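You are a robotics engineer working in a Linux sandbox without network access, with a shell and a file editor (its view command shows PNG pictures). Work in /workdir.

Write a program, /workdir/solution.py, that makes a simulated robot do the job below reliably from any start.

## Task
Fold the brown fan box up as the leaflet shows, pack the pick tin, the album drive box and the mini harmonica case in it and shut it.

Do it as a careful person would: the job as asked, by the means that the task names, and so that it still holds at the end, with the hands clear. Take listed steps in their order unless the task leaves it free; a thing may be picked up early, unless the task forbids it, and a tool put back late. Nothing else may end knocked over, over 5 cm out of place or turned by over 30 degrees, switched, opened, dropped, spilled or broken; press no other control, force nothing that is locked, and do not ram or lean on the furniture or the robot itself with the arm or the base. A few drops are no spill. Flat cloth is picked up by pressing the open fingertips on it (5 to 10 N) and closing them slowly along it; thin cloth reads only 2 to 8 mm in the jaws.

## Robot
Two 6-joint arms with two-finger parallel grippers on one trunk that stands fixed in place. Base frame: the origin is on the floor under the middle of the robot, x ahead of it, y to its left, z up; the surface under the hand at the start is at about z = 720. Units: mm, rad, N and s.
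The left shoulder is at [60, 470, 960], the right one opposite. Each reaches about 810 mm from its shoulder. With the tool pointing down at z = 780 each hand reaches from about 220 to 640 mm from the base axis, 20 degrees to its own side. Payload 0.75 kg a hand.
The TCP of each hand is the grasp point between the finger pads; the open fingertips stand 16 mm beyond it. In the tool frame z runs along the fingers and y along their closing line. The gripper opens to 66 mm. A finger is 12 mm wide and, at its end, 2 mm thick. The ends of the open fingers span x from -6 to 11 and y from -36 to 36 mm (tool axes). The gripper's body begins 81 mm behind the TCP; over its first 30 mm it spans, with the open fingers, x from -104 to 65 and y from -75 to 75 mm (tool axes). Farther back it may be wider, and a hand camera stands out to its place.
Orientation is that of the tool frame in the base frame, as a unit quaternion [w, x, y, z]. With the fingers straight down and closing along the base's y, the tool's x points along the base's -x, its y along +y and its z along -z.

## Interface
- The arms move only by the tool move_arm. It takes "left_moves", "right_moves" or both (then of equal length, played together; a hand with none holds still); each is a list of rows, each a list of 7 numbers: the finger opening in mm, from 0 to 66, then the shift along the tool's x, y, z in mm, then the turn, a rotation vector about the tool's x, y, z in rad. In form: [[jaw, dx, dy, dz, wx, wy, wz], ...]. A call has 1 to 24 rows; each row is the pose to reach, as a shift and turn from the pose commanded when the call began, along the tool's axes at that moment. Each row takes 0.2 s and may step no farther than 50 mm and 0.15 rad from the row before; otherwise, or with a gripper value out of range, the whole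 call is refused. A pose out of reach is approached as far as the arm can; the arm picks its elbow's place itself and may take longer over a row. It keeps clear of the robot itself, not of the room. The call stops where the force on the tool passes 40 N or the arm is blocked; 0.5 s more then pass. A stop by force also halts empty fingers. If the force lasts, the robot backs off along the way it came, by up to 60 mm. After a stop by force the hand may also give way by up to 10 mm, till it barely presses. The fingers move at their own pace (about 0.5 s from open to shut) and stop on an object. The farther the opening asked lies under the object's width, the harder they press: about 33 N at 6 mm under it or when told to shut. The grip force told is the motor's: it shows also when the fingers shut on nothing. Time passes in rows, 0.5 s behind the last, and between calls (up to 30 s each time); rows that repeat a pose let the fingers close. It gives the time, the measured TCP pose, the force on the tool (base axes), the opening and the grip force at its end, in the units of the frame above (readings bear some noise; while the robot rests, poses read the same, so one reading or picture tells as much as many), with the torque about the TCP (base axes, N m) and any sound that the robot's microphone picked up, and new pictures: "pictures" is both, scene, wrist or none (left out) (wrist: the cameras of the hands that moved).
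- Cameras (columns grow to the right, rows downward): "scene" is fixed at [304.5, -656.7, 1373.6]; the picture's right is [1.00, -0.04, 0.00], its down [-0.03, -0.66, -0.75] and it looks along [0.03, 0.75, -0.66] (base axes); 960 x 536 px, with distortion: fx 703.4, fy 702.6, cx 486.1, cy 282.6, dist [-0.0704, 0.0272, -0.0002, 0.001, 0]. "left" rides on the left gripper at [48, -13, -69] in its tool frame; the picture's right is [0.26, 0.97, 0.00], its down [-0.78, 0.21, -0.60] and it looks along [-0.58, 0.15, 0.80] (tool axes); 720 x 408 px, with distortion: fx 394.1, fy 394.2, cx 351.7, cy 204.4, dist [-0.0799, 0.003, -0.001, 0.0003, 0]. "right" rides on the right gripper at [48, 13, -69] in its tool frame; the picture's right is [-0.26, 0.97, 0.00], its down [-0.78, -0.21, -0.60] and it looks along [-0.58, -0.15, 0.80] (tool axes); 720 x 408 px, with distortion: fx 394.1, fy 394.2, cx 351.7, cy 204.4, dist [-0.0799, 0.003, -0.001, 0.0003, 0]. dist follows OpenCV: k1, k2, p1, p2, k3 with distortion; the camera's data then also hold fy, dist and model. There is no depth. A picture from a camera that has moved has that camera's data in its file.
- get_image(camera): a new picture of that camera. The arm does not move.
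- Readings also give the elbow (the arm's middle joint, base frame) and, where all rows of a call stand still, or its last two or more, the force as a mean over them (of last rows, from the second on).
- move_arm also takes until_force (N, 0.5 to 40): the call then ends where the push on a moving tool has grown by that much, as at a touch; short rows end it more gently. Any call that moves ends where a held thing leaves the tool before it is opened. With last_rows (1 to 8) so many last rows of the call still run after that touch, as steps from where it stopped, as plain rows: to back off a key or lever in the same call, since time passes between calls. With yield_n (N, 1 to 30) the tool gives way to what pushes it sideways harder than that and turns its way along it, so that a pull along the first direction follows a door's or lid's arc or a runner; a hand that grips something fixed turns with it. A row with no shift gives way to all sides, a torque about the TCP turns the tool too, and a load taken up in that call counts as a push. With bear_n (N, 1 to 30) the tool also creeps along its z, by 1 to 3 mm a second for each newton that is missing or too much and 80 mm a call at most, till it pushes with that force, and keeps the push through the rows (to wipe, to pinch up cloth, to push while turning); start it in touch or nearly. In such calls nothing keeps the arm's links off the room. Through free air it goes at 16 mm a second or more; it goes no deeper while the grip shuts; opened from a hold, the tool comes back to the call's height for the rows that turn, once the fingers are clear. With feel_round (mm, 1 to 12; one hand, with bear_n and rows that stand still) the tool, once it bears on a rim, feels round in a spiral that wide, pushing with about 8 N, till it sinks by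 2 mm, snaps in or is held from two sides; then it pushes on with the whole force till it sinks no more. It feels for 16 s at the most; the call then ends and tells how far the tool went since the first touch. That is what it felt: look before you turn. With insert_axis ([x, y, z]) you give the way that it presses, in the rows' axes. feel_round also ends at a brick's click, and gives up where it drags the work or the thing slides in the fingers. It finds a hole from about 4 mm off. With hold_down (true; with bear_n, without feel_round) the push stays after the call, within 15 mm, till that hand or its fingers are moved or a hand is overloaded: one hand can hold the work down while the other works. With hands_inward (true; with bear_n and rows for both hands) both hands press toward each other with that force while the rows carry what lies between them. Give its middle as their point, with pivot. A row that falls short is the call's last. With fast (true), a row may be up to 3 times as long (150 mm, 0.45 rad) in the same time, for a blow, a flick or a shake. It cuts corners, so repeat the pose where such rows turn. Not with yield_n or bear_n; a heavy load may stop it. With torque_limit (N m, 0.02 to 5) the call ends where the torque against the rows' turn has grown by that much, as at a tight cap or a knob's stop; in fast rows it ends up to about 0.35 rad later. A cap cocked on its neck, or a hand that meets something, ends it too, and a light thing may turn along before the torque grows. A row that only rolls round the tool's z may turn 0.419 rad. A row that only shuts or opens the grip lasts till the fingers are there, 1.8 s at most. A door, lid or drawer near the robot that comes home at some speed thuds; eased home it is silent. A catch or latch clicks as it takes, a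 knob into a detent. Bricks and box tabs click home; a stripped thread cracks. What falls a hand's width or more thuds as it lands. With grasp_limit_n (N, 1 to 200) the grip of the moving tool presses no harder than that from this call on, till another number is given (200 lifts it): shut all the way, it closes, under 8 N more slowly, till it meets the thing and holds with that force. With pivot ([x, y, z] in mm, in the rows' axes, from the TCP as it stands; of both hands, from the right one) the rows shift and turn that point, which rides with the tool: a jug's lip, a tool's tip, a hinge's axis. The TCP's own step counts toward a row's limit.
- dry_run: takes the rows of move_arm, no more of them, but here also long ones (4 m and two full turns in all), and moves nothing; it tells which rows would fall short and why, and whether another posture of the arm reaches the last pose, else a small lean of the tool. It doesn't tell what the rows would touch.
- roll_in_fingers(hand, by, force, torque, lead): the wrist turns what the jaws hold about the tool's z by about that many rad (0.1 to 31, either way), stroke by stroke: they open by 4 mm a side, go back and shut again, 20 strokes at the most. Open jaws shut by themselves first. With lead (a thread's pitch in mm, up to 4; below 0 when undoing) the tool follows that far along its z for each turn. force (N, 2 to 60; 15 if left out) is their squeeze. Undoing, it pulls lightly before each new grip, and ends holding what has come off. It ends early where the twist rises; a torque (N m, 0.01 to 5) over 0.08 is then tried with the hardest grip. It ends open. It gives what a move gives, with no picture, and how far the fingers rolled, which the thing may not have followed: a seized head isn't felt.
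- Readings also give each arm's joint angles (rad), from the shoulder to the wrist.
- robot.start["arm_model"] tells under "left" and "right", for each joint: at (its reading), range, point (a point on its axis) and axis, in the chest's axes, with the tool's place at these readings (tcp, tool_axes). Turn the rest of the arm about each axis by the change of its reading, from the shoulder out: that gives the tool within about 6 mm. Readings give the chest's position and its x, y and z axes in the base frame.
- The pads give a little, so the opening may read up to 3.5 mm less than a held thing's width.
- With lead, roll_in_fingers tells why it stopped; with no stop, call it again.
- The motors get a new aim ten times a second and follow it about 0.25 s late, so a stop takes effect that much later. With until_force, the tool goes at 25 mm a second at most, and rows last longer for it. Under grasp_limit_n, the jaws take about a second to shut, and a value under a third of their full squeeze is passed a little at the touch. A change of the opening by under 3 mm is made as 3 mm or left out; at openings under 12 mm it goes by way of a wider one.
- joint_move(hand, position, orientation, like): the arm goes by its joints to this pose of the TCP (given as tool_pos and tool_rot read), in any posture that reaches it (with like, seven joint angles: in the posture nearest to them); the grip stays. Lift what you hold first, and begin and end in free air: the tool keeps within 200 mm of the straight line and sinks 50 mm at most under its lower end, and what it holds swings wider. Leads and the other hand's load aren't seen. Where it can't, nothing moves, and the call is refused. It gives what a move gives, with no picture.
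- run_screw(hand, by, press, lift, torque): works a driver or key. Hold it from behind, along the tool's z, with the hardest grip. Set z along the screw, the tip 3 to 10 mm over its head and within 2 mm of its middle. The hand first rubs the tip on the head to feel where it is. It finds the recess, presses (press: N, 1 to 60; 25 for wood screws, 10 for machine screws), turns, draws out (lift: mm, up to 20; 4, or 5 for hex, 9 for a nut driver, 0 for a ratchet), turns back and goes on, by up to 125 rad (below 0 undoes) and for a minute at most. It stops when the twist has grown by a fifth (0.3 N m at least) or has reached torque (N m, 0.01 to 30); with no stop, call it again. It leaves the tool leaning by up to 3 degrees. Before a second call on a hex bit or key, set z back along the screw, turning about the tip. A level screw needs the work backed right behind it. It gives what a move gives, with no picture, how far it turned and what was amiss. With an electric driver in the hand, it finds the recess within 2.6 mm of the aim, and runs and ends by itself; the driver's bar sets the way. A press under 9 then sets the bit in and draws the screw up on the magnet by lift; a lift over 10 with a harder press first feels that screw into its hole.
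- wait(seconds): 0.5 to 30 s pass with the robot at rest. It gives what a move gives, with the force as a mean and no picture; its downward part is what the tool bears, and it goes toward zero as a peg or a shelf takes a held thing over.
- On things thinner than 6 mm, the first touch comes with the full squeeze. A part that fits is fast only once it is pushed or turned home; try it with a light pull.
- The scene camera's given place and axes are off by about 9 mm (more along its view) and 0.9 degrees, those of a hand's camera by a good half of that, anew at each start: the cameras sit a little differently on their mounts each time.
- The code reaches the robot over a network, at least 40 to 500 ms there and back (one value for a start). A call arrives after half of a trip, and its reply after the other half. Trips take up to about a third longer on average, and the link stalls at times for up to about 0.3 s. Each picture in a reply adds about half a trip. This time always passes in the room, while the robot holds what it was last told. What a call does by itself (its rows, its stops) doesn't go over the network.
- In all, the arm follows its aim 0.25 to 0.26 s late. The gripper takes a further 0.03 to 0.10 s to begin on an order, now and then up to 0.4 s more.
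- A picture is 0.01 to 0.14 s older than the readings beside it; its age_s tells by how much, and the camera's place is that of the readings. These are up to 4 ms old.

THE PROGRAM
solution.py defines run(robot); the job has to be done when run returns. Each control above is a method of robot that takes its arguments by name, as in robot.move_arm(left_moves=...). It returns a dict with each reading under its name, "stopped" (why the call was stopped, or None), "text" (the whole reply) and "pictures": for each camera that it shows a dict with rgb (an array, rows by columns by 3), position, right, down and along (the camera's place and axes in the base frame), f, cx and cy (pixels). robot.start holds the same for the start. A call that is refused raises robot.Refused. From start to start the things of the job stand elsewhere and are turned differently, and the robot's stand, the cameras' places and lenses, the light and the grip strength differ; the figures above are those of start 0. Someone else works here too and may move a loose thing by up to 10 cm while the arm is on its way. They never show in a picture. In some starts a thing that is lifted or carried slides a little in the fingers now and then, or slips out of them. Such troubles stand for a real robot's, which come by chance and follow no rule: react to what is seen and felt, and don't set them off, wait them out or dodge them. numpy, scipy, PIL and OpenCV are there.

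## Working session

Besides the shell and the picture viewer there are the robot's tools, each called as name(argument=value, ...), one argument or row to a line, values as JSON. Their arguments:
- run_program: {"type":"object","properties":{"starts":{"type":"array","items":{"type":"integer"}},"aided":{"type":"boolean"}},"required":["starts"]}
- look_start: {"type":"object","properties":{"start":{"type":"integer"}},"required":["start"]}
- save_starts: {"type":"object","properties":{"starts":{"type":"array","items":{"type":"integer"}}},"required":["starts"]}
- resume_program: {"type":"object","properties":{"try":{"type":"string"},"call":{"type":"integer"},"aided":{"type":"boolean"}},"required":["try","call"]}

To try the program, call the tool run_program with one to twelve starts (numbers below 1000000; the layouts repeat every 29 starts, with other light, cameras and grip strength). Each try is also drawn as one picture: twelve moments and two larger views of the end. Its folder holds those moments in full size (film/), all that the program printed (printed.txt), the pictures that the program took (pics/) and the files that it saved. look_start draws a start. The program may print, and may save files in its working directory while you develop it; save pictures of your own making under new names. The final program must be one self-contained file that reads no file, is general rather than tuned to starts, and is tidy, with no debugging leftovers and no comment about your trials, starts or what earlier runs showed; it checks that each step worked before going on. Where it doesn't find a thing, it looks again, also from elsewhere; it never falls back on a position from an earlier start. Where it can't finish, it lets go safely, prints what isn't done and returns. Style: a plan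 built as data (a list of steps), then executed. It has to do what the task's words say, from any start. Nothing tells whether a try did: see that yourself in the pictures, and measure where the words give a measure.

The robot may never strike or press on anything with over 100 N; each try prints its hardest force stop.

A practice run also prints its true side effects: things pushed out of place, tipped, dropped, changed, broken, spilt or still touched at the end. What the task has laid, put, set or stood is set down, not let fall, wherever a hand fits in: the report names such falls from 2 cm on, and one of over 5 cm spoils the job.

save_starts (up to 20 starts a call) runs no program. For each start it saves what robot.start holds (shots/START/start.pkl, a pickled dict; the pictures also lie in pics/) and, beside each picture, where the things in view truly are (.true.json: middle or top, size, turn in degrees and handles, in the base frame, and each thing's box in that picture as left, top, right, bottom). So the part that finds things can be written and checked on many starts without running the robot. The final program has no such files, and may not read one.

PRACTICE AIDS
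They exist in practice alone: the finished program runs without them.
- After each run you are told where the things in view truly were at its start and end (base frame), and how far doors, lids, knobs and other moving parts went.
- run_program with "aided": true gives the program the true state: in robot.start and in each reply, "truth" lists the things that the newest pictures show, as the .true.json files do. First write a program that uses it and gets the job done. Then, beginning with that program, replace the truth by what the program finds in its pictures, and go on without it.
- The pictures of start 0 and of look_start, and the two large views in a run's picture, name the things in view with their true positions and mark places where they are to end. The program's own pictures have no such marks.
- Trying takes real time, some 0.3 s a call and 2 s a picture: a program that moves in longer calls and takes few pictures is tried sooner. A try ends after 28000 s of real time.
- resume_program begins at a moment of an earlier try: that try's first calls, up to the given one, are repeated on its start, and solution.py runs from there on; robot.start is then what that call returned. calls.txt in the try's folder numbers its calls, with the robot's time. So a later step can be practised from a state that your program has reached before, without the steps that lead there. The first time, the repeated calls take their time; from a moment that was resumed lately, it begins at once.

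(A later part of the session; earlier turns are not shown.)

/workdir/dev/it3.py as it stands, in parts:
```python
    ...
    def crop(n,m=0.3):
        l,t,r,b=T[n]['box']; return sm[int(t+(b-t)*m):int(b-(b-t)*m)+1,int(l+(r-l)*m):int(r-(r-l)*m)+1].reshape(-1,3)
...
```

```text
start 1006: the program ran to its end; ended at 1048 s after 538 calls; force stops 2, the hardest at 40 N; side effects: none; picture: runs/101_start1006/film.png
truly, at the start (base frame, mm): brown fan box middle [317.0, 244.0, 721.0], turned -169.0 degrees; pick tin middle [305.0, -157.0, 732.0], turned -94.0 degrees; brown fan box inside top [318.0, 242.0, 723.0], turned -169.0 degrees; album drive box middle [379.0, -156.0, 733.0], turned -89.0 degrees; mini harmonica case middle [449.0, -155.0, 734.0], turned -85.0 degrees; merchandise tray middle [377.0, -156.0, 725.0], turned -89.0 degrees; brown fan box lid flap middle [366.0, -17.0, 721.0], turned to 0.0 degrees (shut 90.0, open 0.0); brown fan box left side middle [426.0, 264.0, 721.0], turned to 0.0 degrees (shut 90.0, open 0.0); brown fan box back wall middle [334.0, 152.0, 721.0], turned to -0.0 degrees (shut 90.0, open 0.0); brown fan box front wall middle [300.0, 335.0, 721.0], turned to -0.0 degrees (shut 90.0, open 0.0); brown fan box wall top middle [295.0, 362.0, 721.0], turned to -0.0 degrees (shut 90.0, open 0.0); brown fan box left back ear middle [443.0, 173.0, 721.0], turned to 0.0 degrees (shut 90.0, open 0.0); brown fan box right side middle [208.0, 223.0, 721.0], turned to 0.0 degrees (shut 90.0, open 0.0); brown fan box left front ear middle [408.0, 357.0, 721.0], turned to -0.0 degrees (shut 90.0, open 0.0); brown fan box inner wall middle [290.0, 389.0, 721.0], turned to 0.0 degrees (shut 90.0, open 0.0);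 brown fan box right back ear middle [226.0, 132.0, 721.0], turned to 0.0 degrees (shut 90.0, open 0.0)
truly, at the end (base frame, mm): brown fan box middle [350.0, -10.0, 721.0], turned 1.0 degrees; pick tin middle [394.0, 2.0, 731.0], turned -90.0 degrees; brown fan box inside top [350.0, -9.0, 723.0], turned 1.0 degrees; album drive box middle [352.0, -3.0, 732.0], turned -85.0 degrees; mini harmonica case middle [305.0, -1.0, 733.0], turned -87.0 degrees; folded tour t-shirt middle [431.0, -341.0, 772.0], turned -90.0 degrees; folded tour t-shirt middle [427.0, -339.0, 751.0], turned -89.0 degrees; tour t-shirt middle [370.0, 562.0, 757.0], its own corners (two of the hem, then the upper outer ends) [[360.0, 478.0, 722.0], [343.0, 570.0, 722.0], [471.0, 579.0, 721.0], [295.0, 505.0, 721.0]], the middle of its top edge [439.0, 650.0, 727.0], 17% lying open; folded tour t-shirt middle [427.0, -345.0, 730.0], turned -91.0 degrees; merchandise tray middle [377.0, -156.0, 725.0], turned -89.0 degrees; brown fan box wall top middle [352.0, -76.0, 770.0], turned to 84.8 degrees (shut 90.0, open 0.0)
truly, parts that move: brown fan box lid flap turns from 90 (shut) to 0 (open) degrees: 0 at the start, 0 to 130.9 on the way, 87.4 at the end; brown fan box left side turns from 90 (shut) to 0 (open) degrees: 0 at the start, 0 to 160.5 on the way, 91.2 at the end; brown fan box back wall turns from 90 (shut) to 0 (open) degrees: -0 at the start, -1 to 90.5 on the way, 87.4 at the end; brown fan box front wall turns from 90 (shut) to 0 (open) degrees: -0 at the start, -0.1 to 90.5 on the way, 89.4 at the end; brown fan box wall top turns from 90 (shut) to 0 (open) degrees: -0 at the start, -0.7 to 98.2 on the way, 84.8 at the end; brown fan box left back ear turns from 90 (shut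) to 0 (open) degrees: 0 at the start, -77.4 to 158.9 on the way, 89.5 at the end; brown fan box right side turns from 90 (shut) to 0 (open) degrees: 0 at the start, 0 to 160.6 on the way, 90.1 at the end; brown fan box left front ear turns from 90 (shut) to 0 (open) degrees: -0 at the start, -77.5 to 163.9 on the way, 89.6 at the end
Could not fold up the left side: the arm was stopped: stopped in row 6 (left hand): the force on the tool passed its limit at 40 N (the readings are from after the stop); the commanded pose is now the measured one.
Could not fold the left wing: the arm was stopped: stopped in row 6 (left hand): the force on the tool passed its limit at 40 N (the readings are from after the stop); the commanded pose is now the measured one.
Could not shut the lid: the box is not to be seen.
Could not shut the lid: the fingers have missed the flap's edge.
The box is folded, packed and shut.

start 1007: the program ran to its end; ended at 789 s after 402 calls; force stops 0; side effects: none; picture: runs/101_start1007/film.png
truly, at the start (base frame, mm): brown fan box middle [442.0, 77.0, 721.0], turned -22.0 degrees; pick tin middle [325.0, -300.0, 732.0], turned -93.0 degrees; brown fan box inside top [443.0, 78.0, 723.0], turned -22.0 degrees; album drive box middle [399.0, -299.0, 733.0], turned -89.0 degrees; mini harmonica case middle [469.0, -297.0, 734.0], turned -85.0 degrees; merchandise tray middle [397.0, -299.0, 725.0], turned -89.0 degrees; brown fan box left front ear middle [304.0, 30.0, 721.0], turned to -0.0 degrees (shut 90.0, open 0.0); brown fan box front wall middle [407.0, -10.0, 721.0], turned to -0.0 degrees (shut 90.0, open 0.0); brown fan box wall top middle [396.0, -35.0, 721.0], turned to -0.0 degrees (shut 90.0, open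 0.0); brown fan box inner wall middle [386.0, -60.0, 721.0], turned to 0.0 degrees (shut 90.0, open 0.0); brown fan box left side middle [340.0, 118.0, 721.0], turned to 0.0 degrees (shut 90.0, open 0.0); folded tour t-shirt middle [431.0, -491.0, 772.0], turned -90.0 degrees; folded tour t-shirt middle [427.0, -489.0, 751.0], turned -89.0 degrees; brown fan box right front ear middle [508.0, -53.0, 721.0], turned to -0.0 degrees (shut 90.0, open 0.0); brown fan box left back ear middle [375.0, 204.0, 721.0], turned to 0.0 degrees (shut 90.0, open 0.0); brown fan box back wall middle [477.0, 163.0, 721.0], turned to -0.0 degrees (shut 90.0, open 0.0)
truly, at the end (base frame, mm): tour t-shirt middle [370.0, 412.0, 757.0], its own corners (two of the hem, then the upper outer ends) [[360.0, 328.0, 722.0], [343.0, 420.0, 722.0], [471.0, 429.0, 721.0], [295.0, 355.0, 721.0]], the middle of its top edge [439.0, 500.0, 727.0], 17% lying open; folded tour t-shirt middle [431.0, -491.0, 772.0], turned -90.0 degrees; folded tour t-shirt middle [427.0, -489.0, 751.0], turned -89.0 degrees; folded tour t-shirt middle [427.0, -495.0, 730.0], turned -91.0 degrees; merchandise tray middle [397.0, -299.0, 725.0], turned -89.0 degrees; brown fan box wall top middle [366.0, -135.0, 770.0], turned to 87.4 degrees (shut 90.0, open 0.0); brown fan box front wall middle [366.0, -138.0, 746.0], turned to 89.4 degrees (shut 90.0, open 0.0); brown fan box lid flap middle [365.0, -127.0, 750.0], turned to 86.4 degrees (shut 90.0, open 0.0)
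truly, parts that move: brown fan box left front ear turns from 90 (shut) to 0 (open) degrees: -0 at the start, -78.9 to 91.9 on the way, 89.6 at the end; brown fan box front wall turns from 90 (shut) to 0 (open) degrees: -0 at the start, -0.1 to 90.5 on the way, 89.4 at the end; brown fan box wall top turns from 90 (shut) to 0 (open) degrees: -0 at the start, -0.1 to 98.9 on the way, 87.4 at the end; brown fan box inner wall turns from 90 (shut) to 0 (open) degrees: 0 at the start, 0 to 109.7 on the way, 92.6 at the end; brown fan box left side turns from 90 (shut) to 0 (open) degrees: 0 at the start, 0 to 161.2 on the way, 89.7 at the end; brown fan box right front ear turns from 90 (shut) to 0 (open) degrees: -0 at the start, -78.4 to 158.2 on the way, 89.6 at the end; brown fan box left back ear turns from 90 (shut) to 0 (open) degrees: 0 at the start, -78.9 to 160.3 on the way, 89.4 at the end; brown fan box back wall turns from 90 (shut) to 0 (open) degrees: -0 at the start, -1.1 to 90.5 on the way, 87.4 at the end
The box is folded, packed and shut.

start 1008: the program ran to its end; ended at 892 s after 431 calls; force stops 0; side effects: none; picture: runs/101_start1008/film.png
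truly, at the start (base frame, mm): brown fan box middle [386.0, 259.0, 721.0], turned -157.0 degrees; pick tin middle [325.0, -160.0, 732.0], turned -89.0 degrees; brown fan box inside top [387.0, 257.0, 723.0], turned -157.0 degrees; album drive box middle [399.0, -153.0, 733.0], turned -84.0 degrees; mini harmonica case middle [468.0, -146.0, 734.0], turned -80.0 degrees; merchandise tray middle [397.0, -153.0, 725.0], turned -84.0 degrees; brown fan box right lid wing middle [367.0, 50.0, 721.0], turned to 0.0 degrees (shut 90.0, open 0.0); brown fan box lid flap middle [491.0, 15.0, 721.0], turned to 0.0 degrees (shut 90.0, open 0.0); brown fan box lid middle [458.0, 92.0, 721.0], turned to 0.0 degrees (shut 90.0, open 0.0); brown fan box right side middle [285.0, 215.0, 721.0], turned to 0.0 degrees (shut 90.0, open 0.0); brown fan box back wall middle [423.0, 173.0, 721.0], turned to -0.0 degrees (shut 90.0, open 0.0); brown fan box front wall middle [349.0, 344.0, 721.0], turned to -0.0 degrees (shut 90.0, open 0.0); folded tour t-shirt middle [431.0, -341.0, 772.0], turned -90.0 degrees; brown fan box right front ear middle [247.0, 302.0, 721.0], turned to -0.0 degrees (shut 90.0, open 0.0); brown fan box wall top middle [339.0, 369.0, 721.0], turned to -0.0 degrees (shut 90.0, open 0.0); brown fan box left side middle [488.0, 302.0, 721.0], turned to 0.0 degrees (shut 90.0, open 0.0)
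truly, at the end (base frame, mm): brown fan box middle [355.0, -12.0, 721.0], turned 1.0 degrees; pick tin middle [399.0, -4.0, 731.0], turned -89.0 degrees; brown fan box inside top [355.0, -10.0, 723.0], turned 1.0 degrees; album drive box middle [357.0, -3.0, 732.0], turned -86.0 degrees; mini harmonica case middle [311.0, -2.0, 733.0], turned -89.0 degrees; folded tour t-shirt middle [431.0, -341.0, 772.0], turned -90.0 degrees; folded tour t-shirt middle [427.0, -339.0, 751.0], turned -89.0 degrees; tour t-shirt middle [370.0, 562.0, 757.0], its own corners (two of the hem, then the upper outer ends) [[360.0, 478.0, 722.0], [343.0, 570.0, 722.0], [471.0, 579.0, 721.0], [295.0, 505.0, 721.0]], the middle of its top edge [439.0, 650.0, 727.0], 17% lying open; folded tour t-shirt middle [427.0, -345.0, 730.0], turned -91.0 degrees; merchandise tray middle [397.0, -153.0, 725.0], turned -84.0 degrees; brown fan box wall top middle [356.0, -78.0, 770.0], turned to 84.0 degrees (shut 90.0, open 0.0)
truly, parts that move: brown fan box right lid wing turns from 90 (shut) to 0 (open) degrees: 0 at the start, -0.1 to 172 on the way, 102.9 at the end; brown fan box lid flap turns from 90 (shut) to 0 (open) degrees: 0 at the start, 0 to 129.1 on the way, 86.7 at the end; brown fan box lid turns from 90 (shut) to 0 (open) degrees: 0 at the start, -0.2 to 93 on the way, 93 at the end; brown fan box right side turns from 90 (shut) to 0 (open) degrees: 0 at the start, 0 to 160.5 on the way, 90.7 at the end; brown fan box back wall turns from 90 (shut) to 0 (open) degrees: -0 at the start, -1.1 to 90.5 on the way, 87.5 at the end; brown fan box front wall turns from 90 (shut) to 0 (open) degrees: -0 at the start, -0.1 to 90.5 on the way, 89.4 at the end; brown fan box right front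 ear turns from 90 (shut) to 0 (open) degrees: -0 at the start, -77.5 to 159.8 on the way, 89.6 at the end; brown fan box wall top turns from 90 (shut) to 0 (open) degrees: -0 at the start, -0.7 to 98.4 on the way, 84 at the end
The box is folded, packed and shut.

start 1009: the program ran to its end; ended at 964 s after 431 calls; force stops 0; side effects: none; picture: runs/101_start1009/film.png
truly, at the start (base frame, mm): brown fan box middle [447.0, 211.0, 721.0], turned 173.0 degrees; pick tin middle [328.0, -153.0, 732.0], turned -95.0 degrees; brown fan box inside top [446.0, 209.0, 723.0], turned 173.0 degrees; album drive box middle [402.0, -154.0, 733.0], turned -90.0 degrees; mini harmonica case middle [472.0, -154.0, 734.0], turned -86.0 degrees; merchandise tray middle [400.0, -154.0, 725.0], turned -90.0 degrees; brown fan box lid flap middle [413.0, -52.0, 721.0], turned to 0.0 degrees (shut 90.0, open 0.0); brown fan box lid middle [424.0, 31.0, 721.0], turned to 0.0 degrees (shut 90.0, open 0.0); brown fan box right side middle [337.0, 225.0, 721.0], turned to 0.0 degrees (shut 90.0, open 0.0); brown fan box right lid wing middle [324.0, 41.0, 721.0], turned to 0.0 degrees (shut 90.0, open 0.0); folded tour t-shirt middle [431.0, -341.0, 772.0], turned -90.0 degrees; brown fan box left lid wing middle [522.0, 16.0, 721.0], turned to 0.0 degrees (shut 90.0, open 0.0); brown fan box right front ear middle [349.0, 319.0, 721.0], turned to -0.0 degrees (shut 90.0, open 0.0); brown fan box front wall middle [458.0, 303.0, 721.0], turned to -0.0 degrees (shut 90.0, open 0.0); folded tour t-shirt middle [427.0, -339.0, 751.0], turned -89.0 degrees; brown fan box right back ear middle [325.0, 133.0, 721.0], turned to 0.0 degrees (shut 90.0, open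 0.0)
truly, at the end (base frame, mm): brown fan box middle [354.0, -25.0, 721.0], turned 1.0 degrees; pick tin middle [397.0, -21.0, 731.0], turned -87.0 degrees; brown fan box inside top [354.0, -23.0, 723.0], turned 1.0 degrees; folded tour t-shirt middle [431.0, -341.0, 772.0], turned -90.0 degrees; folded tour t-shirt middle [427.0, -339.0, 751.0], turned -89.0 degrees; tour t-shirt middle [370.0, 562.0, 757.0], its own corners (two of the hem, then the upper outer ends) [[360.0, 478.0, 722.0], [343.0, 570.0, 722.0], [471.0, 579.0, 721.0], [295.0, 505.0, 721.0]], the middle of its top edge [439.0, 650.0, 727.0], 17% lying open; folded tour t-shirt middle [427.0, -345.0, 730.0], turned -91.0 degrees; merchandise tray middle [400.0, -154.0, 725.0], turned -90.0 degrees; brown fan box wall top middle [354.0, -91.0, 770.0], turned to 89.2 degrees (shut 90.0, open 0.0); brown fan box front wall middle [354.0, -94.0, 746.0], turned to 89.4 degrees (shut 90.0, open 0.0)
truly, parts that move: brown fan box lid flap turns from 90 (shut) to 0 (open) degrees: 0 at the start, 0 to 131.5 on the way, 86.3 at the end; brown fan box lid turns from 90 (shut) to 0 (open) degrees: 0 at the start, -0.5 to 93.2 on the way, 93.2 at the end; brown fan box right side turns from 90 (shut) to 0 (open) degrees: 0 at the start, 0 to 160.8 on the way, 90.8 at the end; brown fan box right lid wing turns from 90 (shut) to 0 (open) degrees: 0 at the start, 0 to 172 on the way, 103 at the end; brown fan box left lid wing turns from 90 (shut) to 0 (open) degrees: 0 at the start, 0 to 172 on the way, 103 at the end; brown fan box right front ear turns from 90 (shut) to 0 (open) degrees: -0 at the start, -78.2 to 158.3 on the way, 89.6 at the end; brown fan box front wall turns from 90 (shut) to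 0 (open) degrees: -0 at the start, -0.2 to 90.5 on the way, 89.4 at the end; brown fan box right back ear turns from 90 (shut) to 0 (open) degrees: 0 at the start, -78.2 to 155.2 on the way, 89.5 at the end
The box is folded, packed and shut.

start 1010: the program ran to its end; ended at 916 s after 421 calls; force stops 0; side effects: none; picture: runs/101_start1010/film.png
truly, at the start (base frame, mm): brown fan box middle [433.0, 235.0, 721.0], turned 136.0 degrees; pick tin middle [276.0, -204.0, 732.0], turned -94.0 degrees; brown fan box inside top [432.0, 234.0, 723.0], turned 136.0 degrees; album drive box middle [350.0, -204.0, 733.0], turned -90.0 degrees; mini harmonica case middle [420.0, -203.0, 734.0], turned -85.0 degrees; brown fan box back wall middle [368.0, 168.0, 721.0], turned to -0.0 degrees (shut 90.0, open 0.0); brown fan box lid middle [307.0, 105.0, 721.0], turned to 0.0 degrees (shut 90.0, open 0.0); brown fan box left back ear middle [448.0, 92.0, 721.0], turned to 0.0 degrees (shut 90.0, open 0.0); brown fan box right back ear middle [289.0, 245.0, 721.0], turned to 0.0 degrees (shut 90.0, open 0.0); brown fan box left lid wing middle [377.0, 33.0, 721.0], turned to 0.0 degrees (shut 90.0, open 0.0); brown fan box left side middle [512.0, 158.0, 721.0], turned to 0.0 degrees (shut 90.0, open 0.0); brown fan box right lid wing middle [233.0, 172.0, 721.0], turned to 0.0 degrees (shut 90.0, open 0.0); brown fan box right side middle [353.0, 312.0, 721.0], turned to 0.0 degrees (shut 90.0, open 0.0); brown fan box lid flap middle [249.0, 45.0, 721.0], turned to 0.0 degrees (shut 90.0, open 0.0); brown fan box front wall middle [498.0, 302.0, 721.0], turned to -0.0 degrees (shut 90.0, open 0.0); brown fan box left front ear middle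 [578.0, 226.0, 721.0], turned to -0.0 degrees (shut 90.0, open 0.0)
truly, at the end (base frame, mm): brown fan box middle [353.0, -25.0, 721.0], turned 2.0 degrees; folded tour t-shirt middle [431.0, -391.0, 772.0], turned -90.0 degrees; tour t-shirt middle [370.0, 512.0, 757.0], its own corners (two of the hem, then the upper outer ends) [[360.0, 428.0, 722.0], [343.0, 520.0, 722.0], [471.0, 529.0, 721.0], [295.0, 455.0, 721.0]], the middle of its top edge [439.0, 600.0, 727.0], 17% lying open; folded tour t-shirt middle [427.0, -389.0, 751.0], turned -89.0 degrees; folded tour t-shirt middle [427.0, -395.0, 730.0], turned -91.0 degrees; merchandise tray middle [348.0, -204.0, 725.0], turned -90.0 degrees; brown fan box wall top middle [356.0, -91.0, 770.0], turned to 86.7 degrees (shut 90.0, open 0.0); brown fan box front wall middle [356.0, -94.0, 746.0], turned to 89.4 degrees (shut 90.0, open 0.0)
truly, parts that move: brown fan box back wall turns from 90 (shut) to 0 (open) degrees: -0 at the start, -1.3 to 90.5 on the way, 87.4 at the end; brown fan box lid turns from 90 (shut) to 0 (open) degrees: 0 at the start, -0.6 to 92.2 on the way, 92.2 at the end; brown fan box left back ear turns from 90 (shut) to 0 (open) degrees: 0 at the start, -78.3 to 161.7 on the way, 89.4 at the end; brown fan box right back ear turns from 90 (shut) to 0 (open) degrees: 0 at the start, -78 to 156.3 on the way, 89.5 at the end; brown fan box left lid wing turns from 90 (shut) to 0 (open) degrees: 0 at the start, 0 to 172 on the way, 103 at the end; brown fan box left side turns from 90 (shut) to 0 (open) degrees: 0 at the start, 0 to 160.8 on the way, 90.3 at the end; brown fan box right lid wing turns from 90 (shut) to 0 (open) degrees: 0 at the start, 0 to 172 on the way, 103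 at the end; brown fan box right side turns from 90 (shut) to 0 (open) degrees: 0 at the start, 0 to 160.7 on the way, 91 at the end
The box is folded, packed and shut.

start 1011: the program ran to its end; ended at 813 s after 451 calls; force stops 0; side effects: none; picture: runs/101_start1011/film.png
truly, at the start (base frame, mm): brown fan box middle [402.0, 183.0, 721.0], turned -167.0 degrees; pick tin middle [549.0, -166.0, 732.0], turned 113.0 degrees; brown fan box inside top [402.0, 181.0, 723.0], turned -167.0 degrees; album drive box middle [483.0, -200.0, 733.0], turned 117.0 degrees; mini harmonica case middle [421.0, -232.0, 734.0], turned 121.0 degrees; brown fan box back wall middle [423.0, 92.0, 721.0], turned to -0.0 degrees (shut 90.0, open 0.0); brown fan box lid middle [444.0, 6.0, 721.0], turned to 0.0 degrees (shut 90.0, open 0.0); brown fan box right back ear middle [316.0, 67.0, 721.0], turned to 0.0 degrees (shut 90.0, open 0.0); brown fan box right lid wing middle [347.0, -20.0, 721.0], turned to 0.0 degrees (shut 90.0, open 0.0); brown fan box left back ear middle [531.0, 118.0, 721.0], turned to 0.0 degrees (shut 90.0, open 0.0); brown fan box right side middle [294.0, 157.0, 721.0], turned to 0.0 degrees (shut 90.0, open 0.0); merchandise tray middle [485.0, -199.0, 725.0], turned 117.0 degrees; brown fan box left lid wing middle [542.0, 27.0, 721.0], turned to 0.0 degrees (shut 90.0, open 0.0); brown fan box left side middle [509.0, 208.0, 721.0], turned to 0.0 degrees (shut 90.0, open 0.0); brown fan box lid flap middle [463.0, -75.0, 721.0], turned to 0.0 degrees (shut 90.0, open 0.0); folded tour t-shirt middle [431.0, -441.0, 772.0], turned -90.0 degrees
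truly, at the end (base frame, mm): brown fan box middle [362.0, -45.0, 721.0], turned 3.0 degrees; folded tour t-shirt middle [431.0, -441.0, 772.0], turned -90.0 degrees; tour t-shirt middle [370.0, 463.0, 756.0], its own corners (two of the hem, then the upper outer ends) [[360.0, 378.0, 722.0], [343.0, 470.0, 722.0], [471.0, 479.0, 721.0], [295.0, 405.0, 721.0]], the middle of its top edge [439.0, 550.0, 727.0], 17% lying open; folded tour t-shirt middle [427.0, -439.0, 751.0], turned -89.0 degrees; folded tour t-shirt middle [427.0, -445.0, 730.0], turned -91.0 degrees; brown fan box wall top middle [365.0, -111.0, 770.0], turned to 86.1 degrees (shut 90.0, open 0.0); merchandise tray middle [485.0, -199.0, 725.0], turned 117.0 degrees; brown fan box front wall middle [365.0, -114.0, 746.0], turned to 89.4 degrees (shut 90.0, open 0.0); brown fan box lid flap middle [364.0, -102.0, 751.0], turned to 87.1 degrees (shut 90.0, open 0.0)
truly, parts that move: brown fan box back wall turns from 90 (shut) to 0 (open) degrees: -0 at the start, -0.8 to 90.5 on the way, 87.4 at the end; brown fan box lid turns from 90 (shut) to 0 (open) degrees: 0 at the start, -0.5 to 92.3 on the way, 92.3 at the end; brown fan box right back ear turns from 90 (shut) to 0 (open) degrees: 0 at the start, -77.3 to 160.5 on the way, 89.4 at the end; brown fan box right lid wing turns from 90 (shut) to 0 (open) degrees: 0 at the start, -0.1 to 172 on the way, 102.8 at the end; brown fan box left back ear turns from 90 (shut) to 0 (open) degrees: 0 at the start, -78 to 159.8 on the way, 89.4 at the end; brown fan box right side turns from 90 (shut) to 0 (open) degrees: 0 at the start, 0 to 160.5 on the way, 89.8 at the end; brown fan box left lid wing turns from 90 (shut) to 0 (open) degrees: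 0 at the start, 0 to 172 on the way, 102.5 at the end; brown fan box left side turns from 90 (shut) to 0 (open) degrees: 0 at the start, 0 to 160.7 on the way, 89.2 at the end
The box is folded, packed and shut.
```

```bash
cd /workdir; ls runs/101_start1006; rm -f /tmp/m.png; python - <<'EOF'
from PIL import Image,ImageDraw
import glob
M=Image.new('RGB',(4*400,3*330))
for i,s in enumerate(range(1000,1012)):
    f=sorted(glob.glob(f'/workdir/runs/101_start{s}/film/*'))[-1]; im=Image.open(f).convert('RGB').crop((200,135,400,300)).resize((400,330),Image.LANCZOS)
    ImageDraw.Draw(im).text((4,4),str(s),fill=(255,255,0)); M.paste(im,(i%4*400,i//4*330))
M.save('/tmp/m.png')
EOF
```

```text
calls.txt
film
film.png
pics
printed.txt
solution.py
```

View /tmp/m.png

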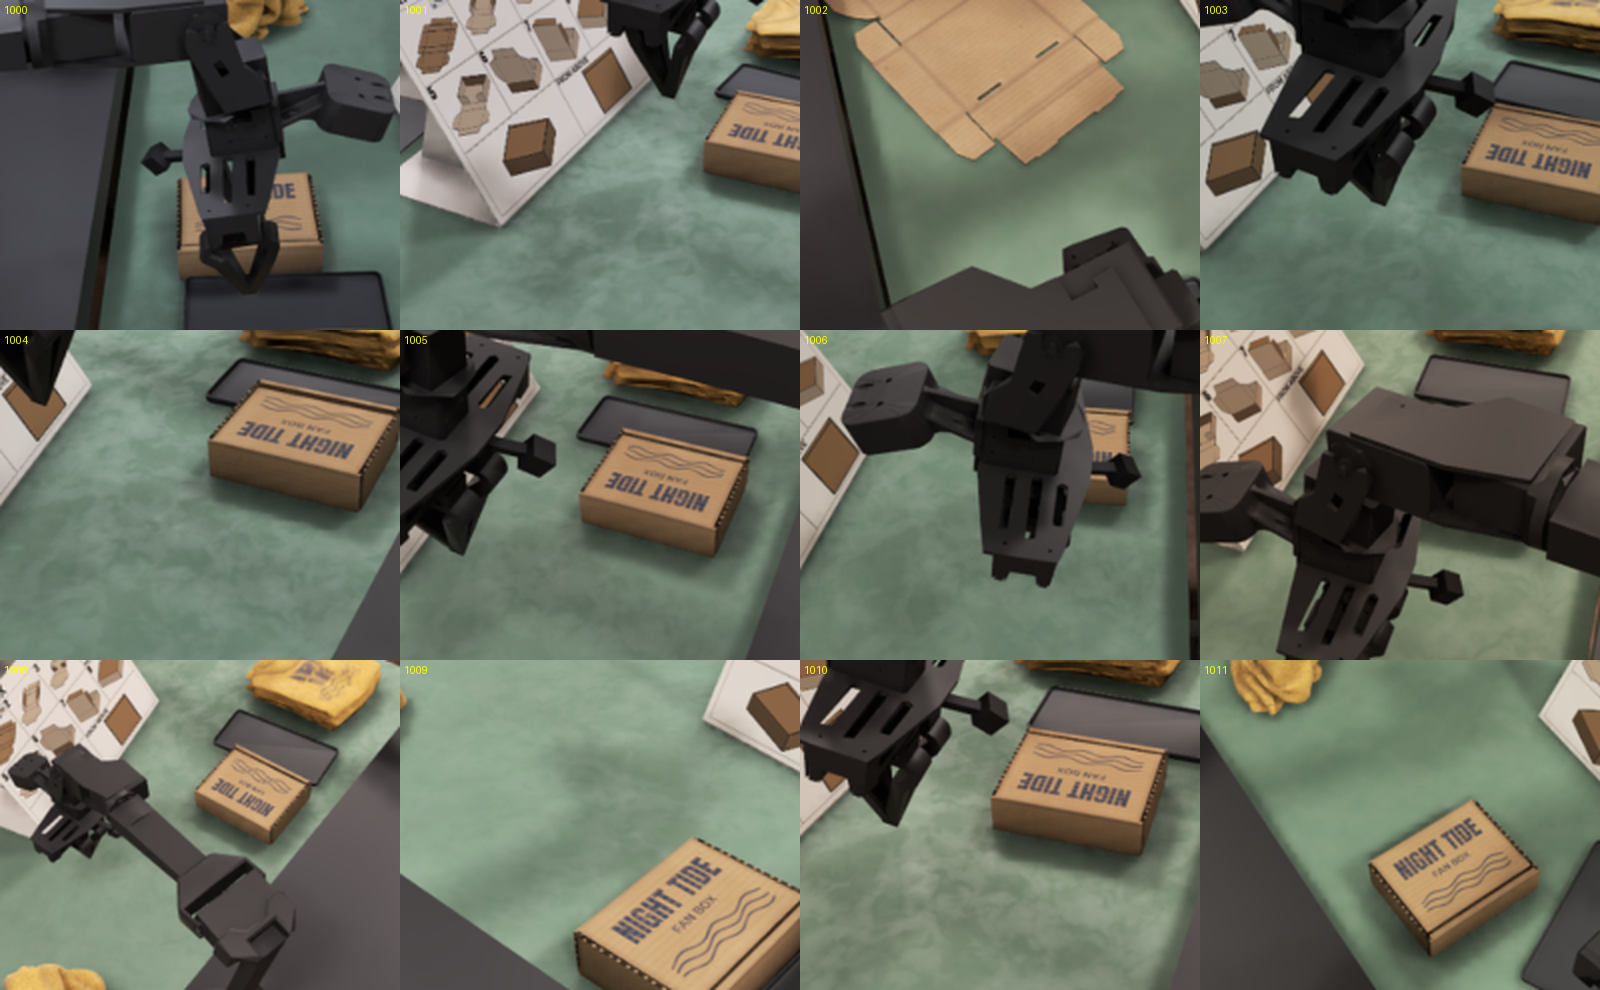

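```bash
cd /workdir; tail -32 runs/101_start1001/calls.txt | cut -c1-110; ls runs/101_start1001/pics | grep png | tail -8 | tr '\n' ' '; echo; ls runs/101_start1003/pics | grep png | tail -12 | tr '\n' ' '; echo;  ls runs/101_start1006/pics | grep png | tail -22 | tr '\n' ' '
```

```text
368 688.6 s move_arm
369 690.5 s move_arm
370 693.3 s move_arm
371 695.3 s move_arm
372 696.4 s joint_move
373 698.2 s move_arm
374 701.5 s joint_move
375 703.6 s move_arm
376 705.9 s joint_move
377 710.0 s move_arm
378 712.3 s move_arm
379 714.1 s move_arm
380 716.1 s move_arm
381 718.7 s move_arm
382 720.1 s move_arm
383 721.7 s move_arm
384 723.7 s move_arm
385 726.3 s move_arm
386 728.3 s joint_move
387 731.1 s joint_move
388 733.1 s move_arm
389 734.8 s joint_move
390 738.0 s move_arm
391 739.8 s move_arm
392 741.5 s joint_move
393 743.1 s move_arm
394 744.6 s joint_move
395 745.4 s move_arm
396 746.6 s joint_move
397 748.7 s joint_move
398 749.6 s joint_move
399 750.4 s joint_move
400_right.png 409_right.png 411_right.png 414_right.png 423_right.png 439_right.png 444_right.png 446_right.png 
391_right.png 393_right.png 403_right.png 405_right.png 407_right.png 416_right.png 432_right.png 438_right.png 447_right.png 461_right.png 467_right.png 469_right.png 
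465_right.png 474_left.png 477_right.png 480_right.png 489_right.png 491_right.png 493_right.png 502_right.png 504_right.png 507_right.png 516_right.png 532_right.png 534_right.png 534_scene.png 537_left.png 537_scene.png 543_right.png 558_right.png 568_left.png 583_right.png 589_right.png 591_right.png 
```

```bash
cd /workdir; rm -f /tmp/m.png; python - <<'EOF'
from PIL import Image,ImageDraw
import glob
W,H=270,153; M=Image.new('RGB',(6*W,6*H)); i=0
for s in [s for s in range(1000,1012) if s!=1002]:
    F=sorted(glob.glob(f'/workdir/runs/101_start{s}/pics/*_right.png'))
    n={1003:-7,1006:-10}.get(s,-4)
    for j,f in enumerate((F[n],F[-3],F[-1])):
        im=Image.open(f).convert('RGB').resize((W,H),Image.LANCZOS); ImageDraw.Draw(im).text((3,3),f"{s} {f[-13:-10]}",fill=(255,255,0)); M.paste(im,((i%2*3+j)*W,i//2*H))
    i+=1
M.save('/tmp/m.png')
EOF
```

```text
(no output)
```

View /tmp/m.png

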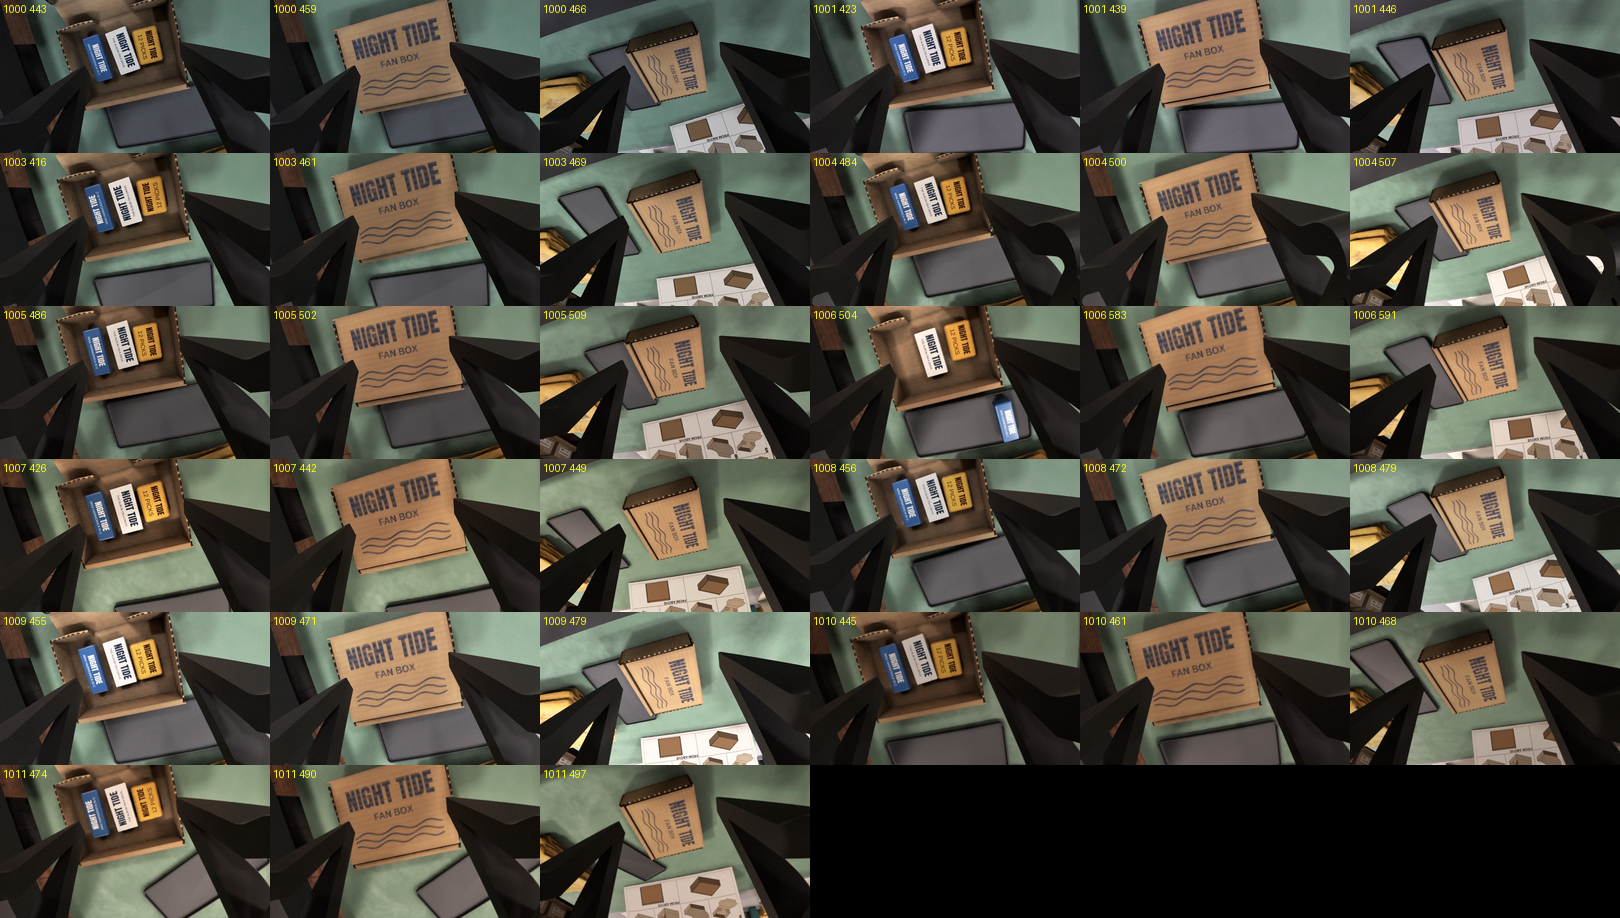

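```bash
cd /workdir; rm -f /tmp/m.png; python - <<'EOF'
from PIL import Image,ImageDraw
import glob
W,H=400,227; M=Image.new('RGB',(4*W,3*H))
F=[f'1003/pics/{n}' for n in ('416_right','432_right','438_right','447_right')]+[f'1006/pics/{n}' for n in ('516_right','532_right','534_right','537_left','537_scene','543_right','558_right','568_left')]
for i,f in enumerate(F):
    im=Image.open(f'runs/101_start{f}.png').convert('RGB').resize((W,H),Image.LANCZOS); ImageDraw.Draw(im).text((3,3),f,fill=(255,255,0)); M.paste(im,(i%4*W,i//4*H))
M.save('/tmp/m.png')
EOF
ls runs/101_start1006/pics | tail -5; sed -n '365,395p' runs/101_start1003/calls.txt | tr '\n' ';'; echo; sed -n '455,500p' runs/101_start1006/calls.txt | tr '\n' ';'
```

```text
583_right.png
589_right.json
589_right.png
591_right.json
591_right.png
365 754.5 s move_arm;366 756.6 s move_arm;367 757.8 s joint_move;368 758.9 s move_arm;369 762.4 s joint_move;370 764.5 s move_arm;371 766.9 s joint_move;372 771.1 s move_arm;373 773.4 s move_arm;374 775.4 s move_arm;375 777.6 s move_arm;376 780.3 s move_arm;377 781.9 s move_arm;378 783.6 s move_arm;379 785.8 s move_arm;380 788.4 s move_arm;381 790.5 s joint_move;382 793.4 s joint_move;383 794.7 s move_arm;384 796.3 s joint_move;385 798.7 s joint_move;386 799.7 s joint_move;387 800.7 s joint_move;388 803.2 s joint_move;389 804.2 s move_arm;390 806.8 s joint_move;391 809.2 s move_arm;392 811.5 s move_arm;393 813.0 s move_arm;394 814.6 s move_arm;395 816.7 s move_arm;
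455 878.0 s move_arm;456 881.5 s move_arm;457 883.0 s move_arm;458 884.8 s move_arm;459 886.3 s move_arm;460 888.5 s move_arm;461 889.6 s joint_move;462 890.6 s move_arm;463 894.0 s joint_move;464 896.0 s move_arm;465 898.4 s joint_move;466 902.7 s move_arm;467 904.9 s move_arm;468 906.8 s move_arm;469 908.9 s move_arm;470 911.5 s move_arm;471 913.0 s move_arm;472 914.7 s move_arm;473 916.7 s move_arm;474 919.2 s move_arm;475 921.3 s joint_move;476 924.1 s joint_move;477 925.4 s move_arm;478 927.2 s joint_move;479 928.1 s move_arm;480 931.4 s joint_move;481 933.8 s joint_move;482 935.9 s move_arm;483 937.6 s joint_move;484 938.5 s joint_move;485 939.4 s joint_move;486 941.8 s joint_move;487 944.3 s joint_move;488 945.2 s move_arm;489 948.6 s joint_move;490 950.7 s move_arm;491 953.0 s joint_move;492 957.3 s move_arm;493 960.4 s move_arm;494 962.4 s move_arm;495 965.1 s move_arm;496 966.0 s joint_move;497 967.8 s move_arm;498 969.5 s joint_move;499 970.3 s joint_move;500 971.8 s move_arm;
```

View /tmp/m.png

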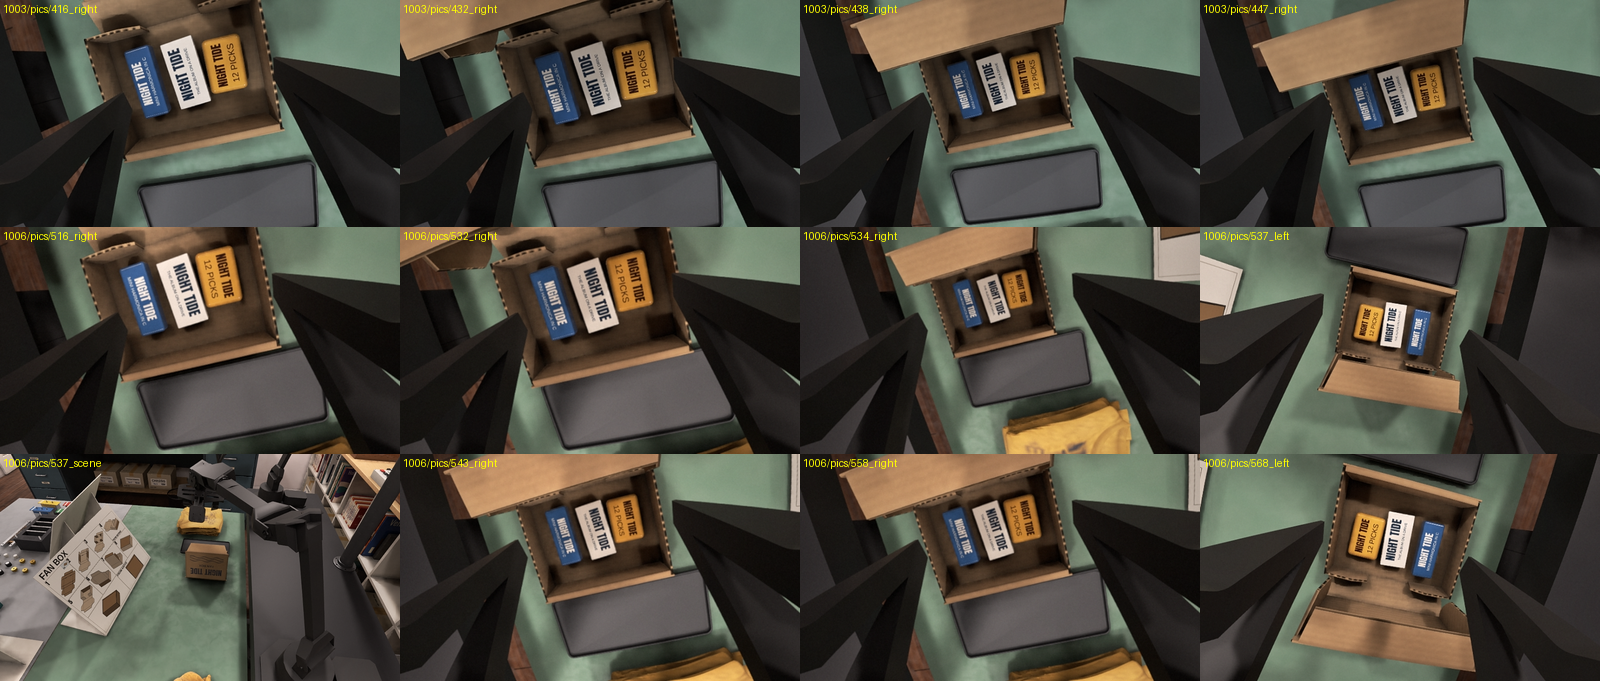

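```bash
cd /workdir; ls runs/101_start1002/pics | grep png | tr '\n' ' '; ls runs | grep -E "start(16|45|74)$" | tr '\n' ' '; grep -l "unhook\|cloth" dev/*.py; rm -f /tmp/m.png; python - <<'EOF'
from PIL import Image,ImageDraw
import glob
F=sorted(glob.glob('runs/101_start1002/pics/*_left.png')); W,H=540,306; M=Image.new('RGB',(3*W,2*H))
for i,f in enumerate([F[1],F[2],F[4],F[7],F[-4],F[-1]]):
    im=Image.open(f).convert('RGB').resize((W,H),Image.LANCZOS); ImageDraw.Draw(im).text((3,3),f[-12:],fill=(255,0,0)); M.paste(im,(i%3*W,i//3*H))
M.save('/tmp/m.png')
EOF
```

```text
000_left.png 000_right.png 000_scene.png 003_scene.png 005_right.png 007_right.png 011_left.png 014_left.png 017_left.png 019_left.png 022_left.png 025_left.png 028_left.png 031_left.png 033_left.png 058_left.png 079_left.png 099_left.png 119_left.png 139_left.png 157_left.png 072_start16 073_start16 074_start16 075_start16 077_start16 078_start16 079_start16 080_start16 081_start16 dev/r4.py
```

View /tmp/m.png

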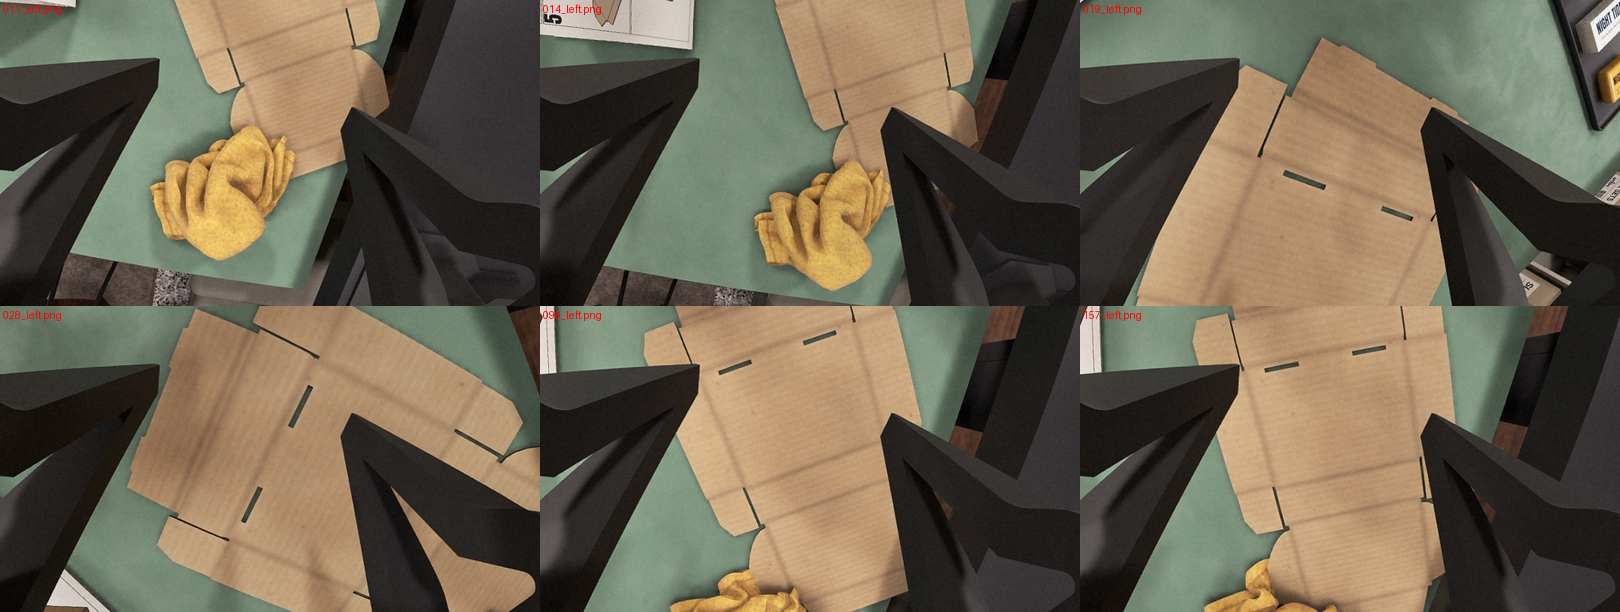

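```bash
cd /workdir && cmp solution.py keep/solution_101.py && echo same && wc -l solution.py && python -c "import ast;ast.parse(open('solution.py').read());print('parses')" && grep -nE "open\(|np\.load|pickle|imread|imwrite|truth|\.save\(" solution.py; ls; ls -d */ | head -50
```

```text
same
1706 solution.py
parses
__pycache__
dev
keep
pics
runs
shots
solution.py
src
start0
__pycache__/
dev/
keep/
pics/
runs/
shots/
src/
start0/
```

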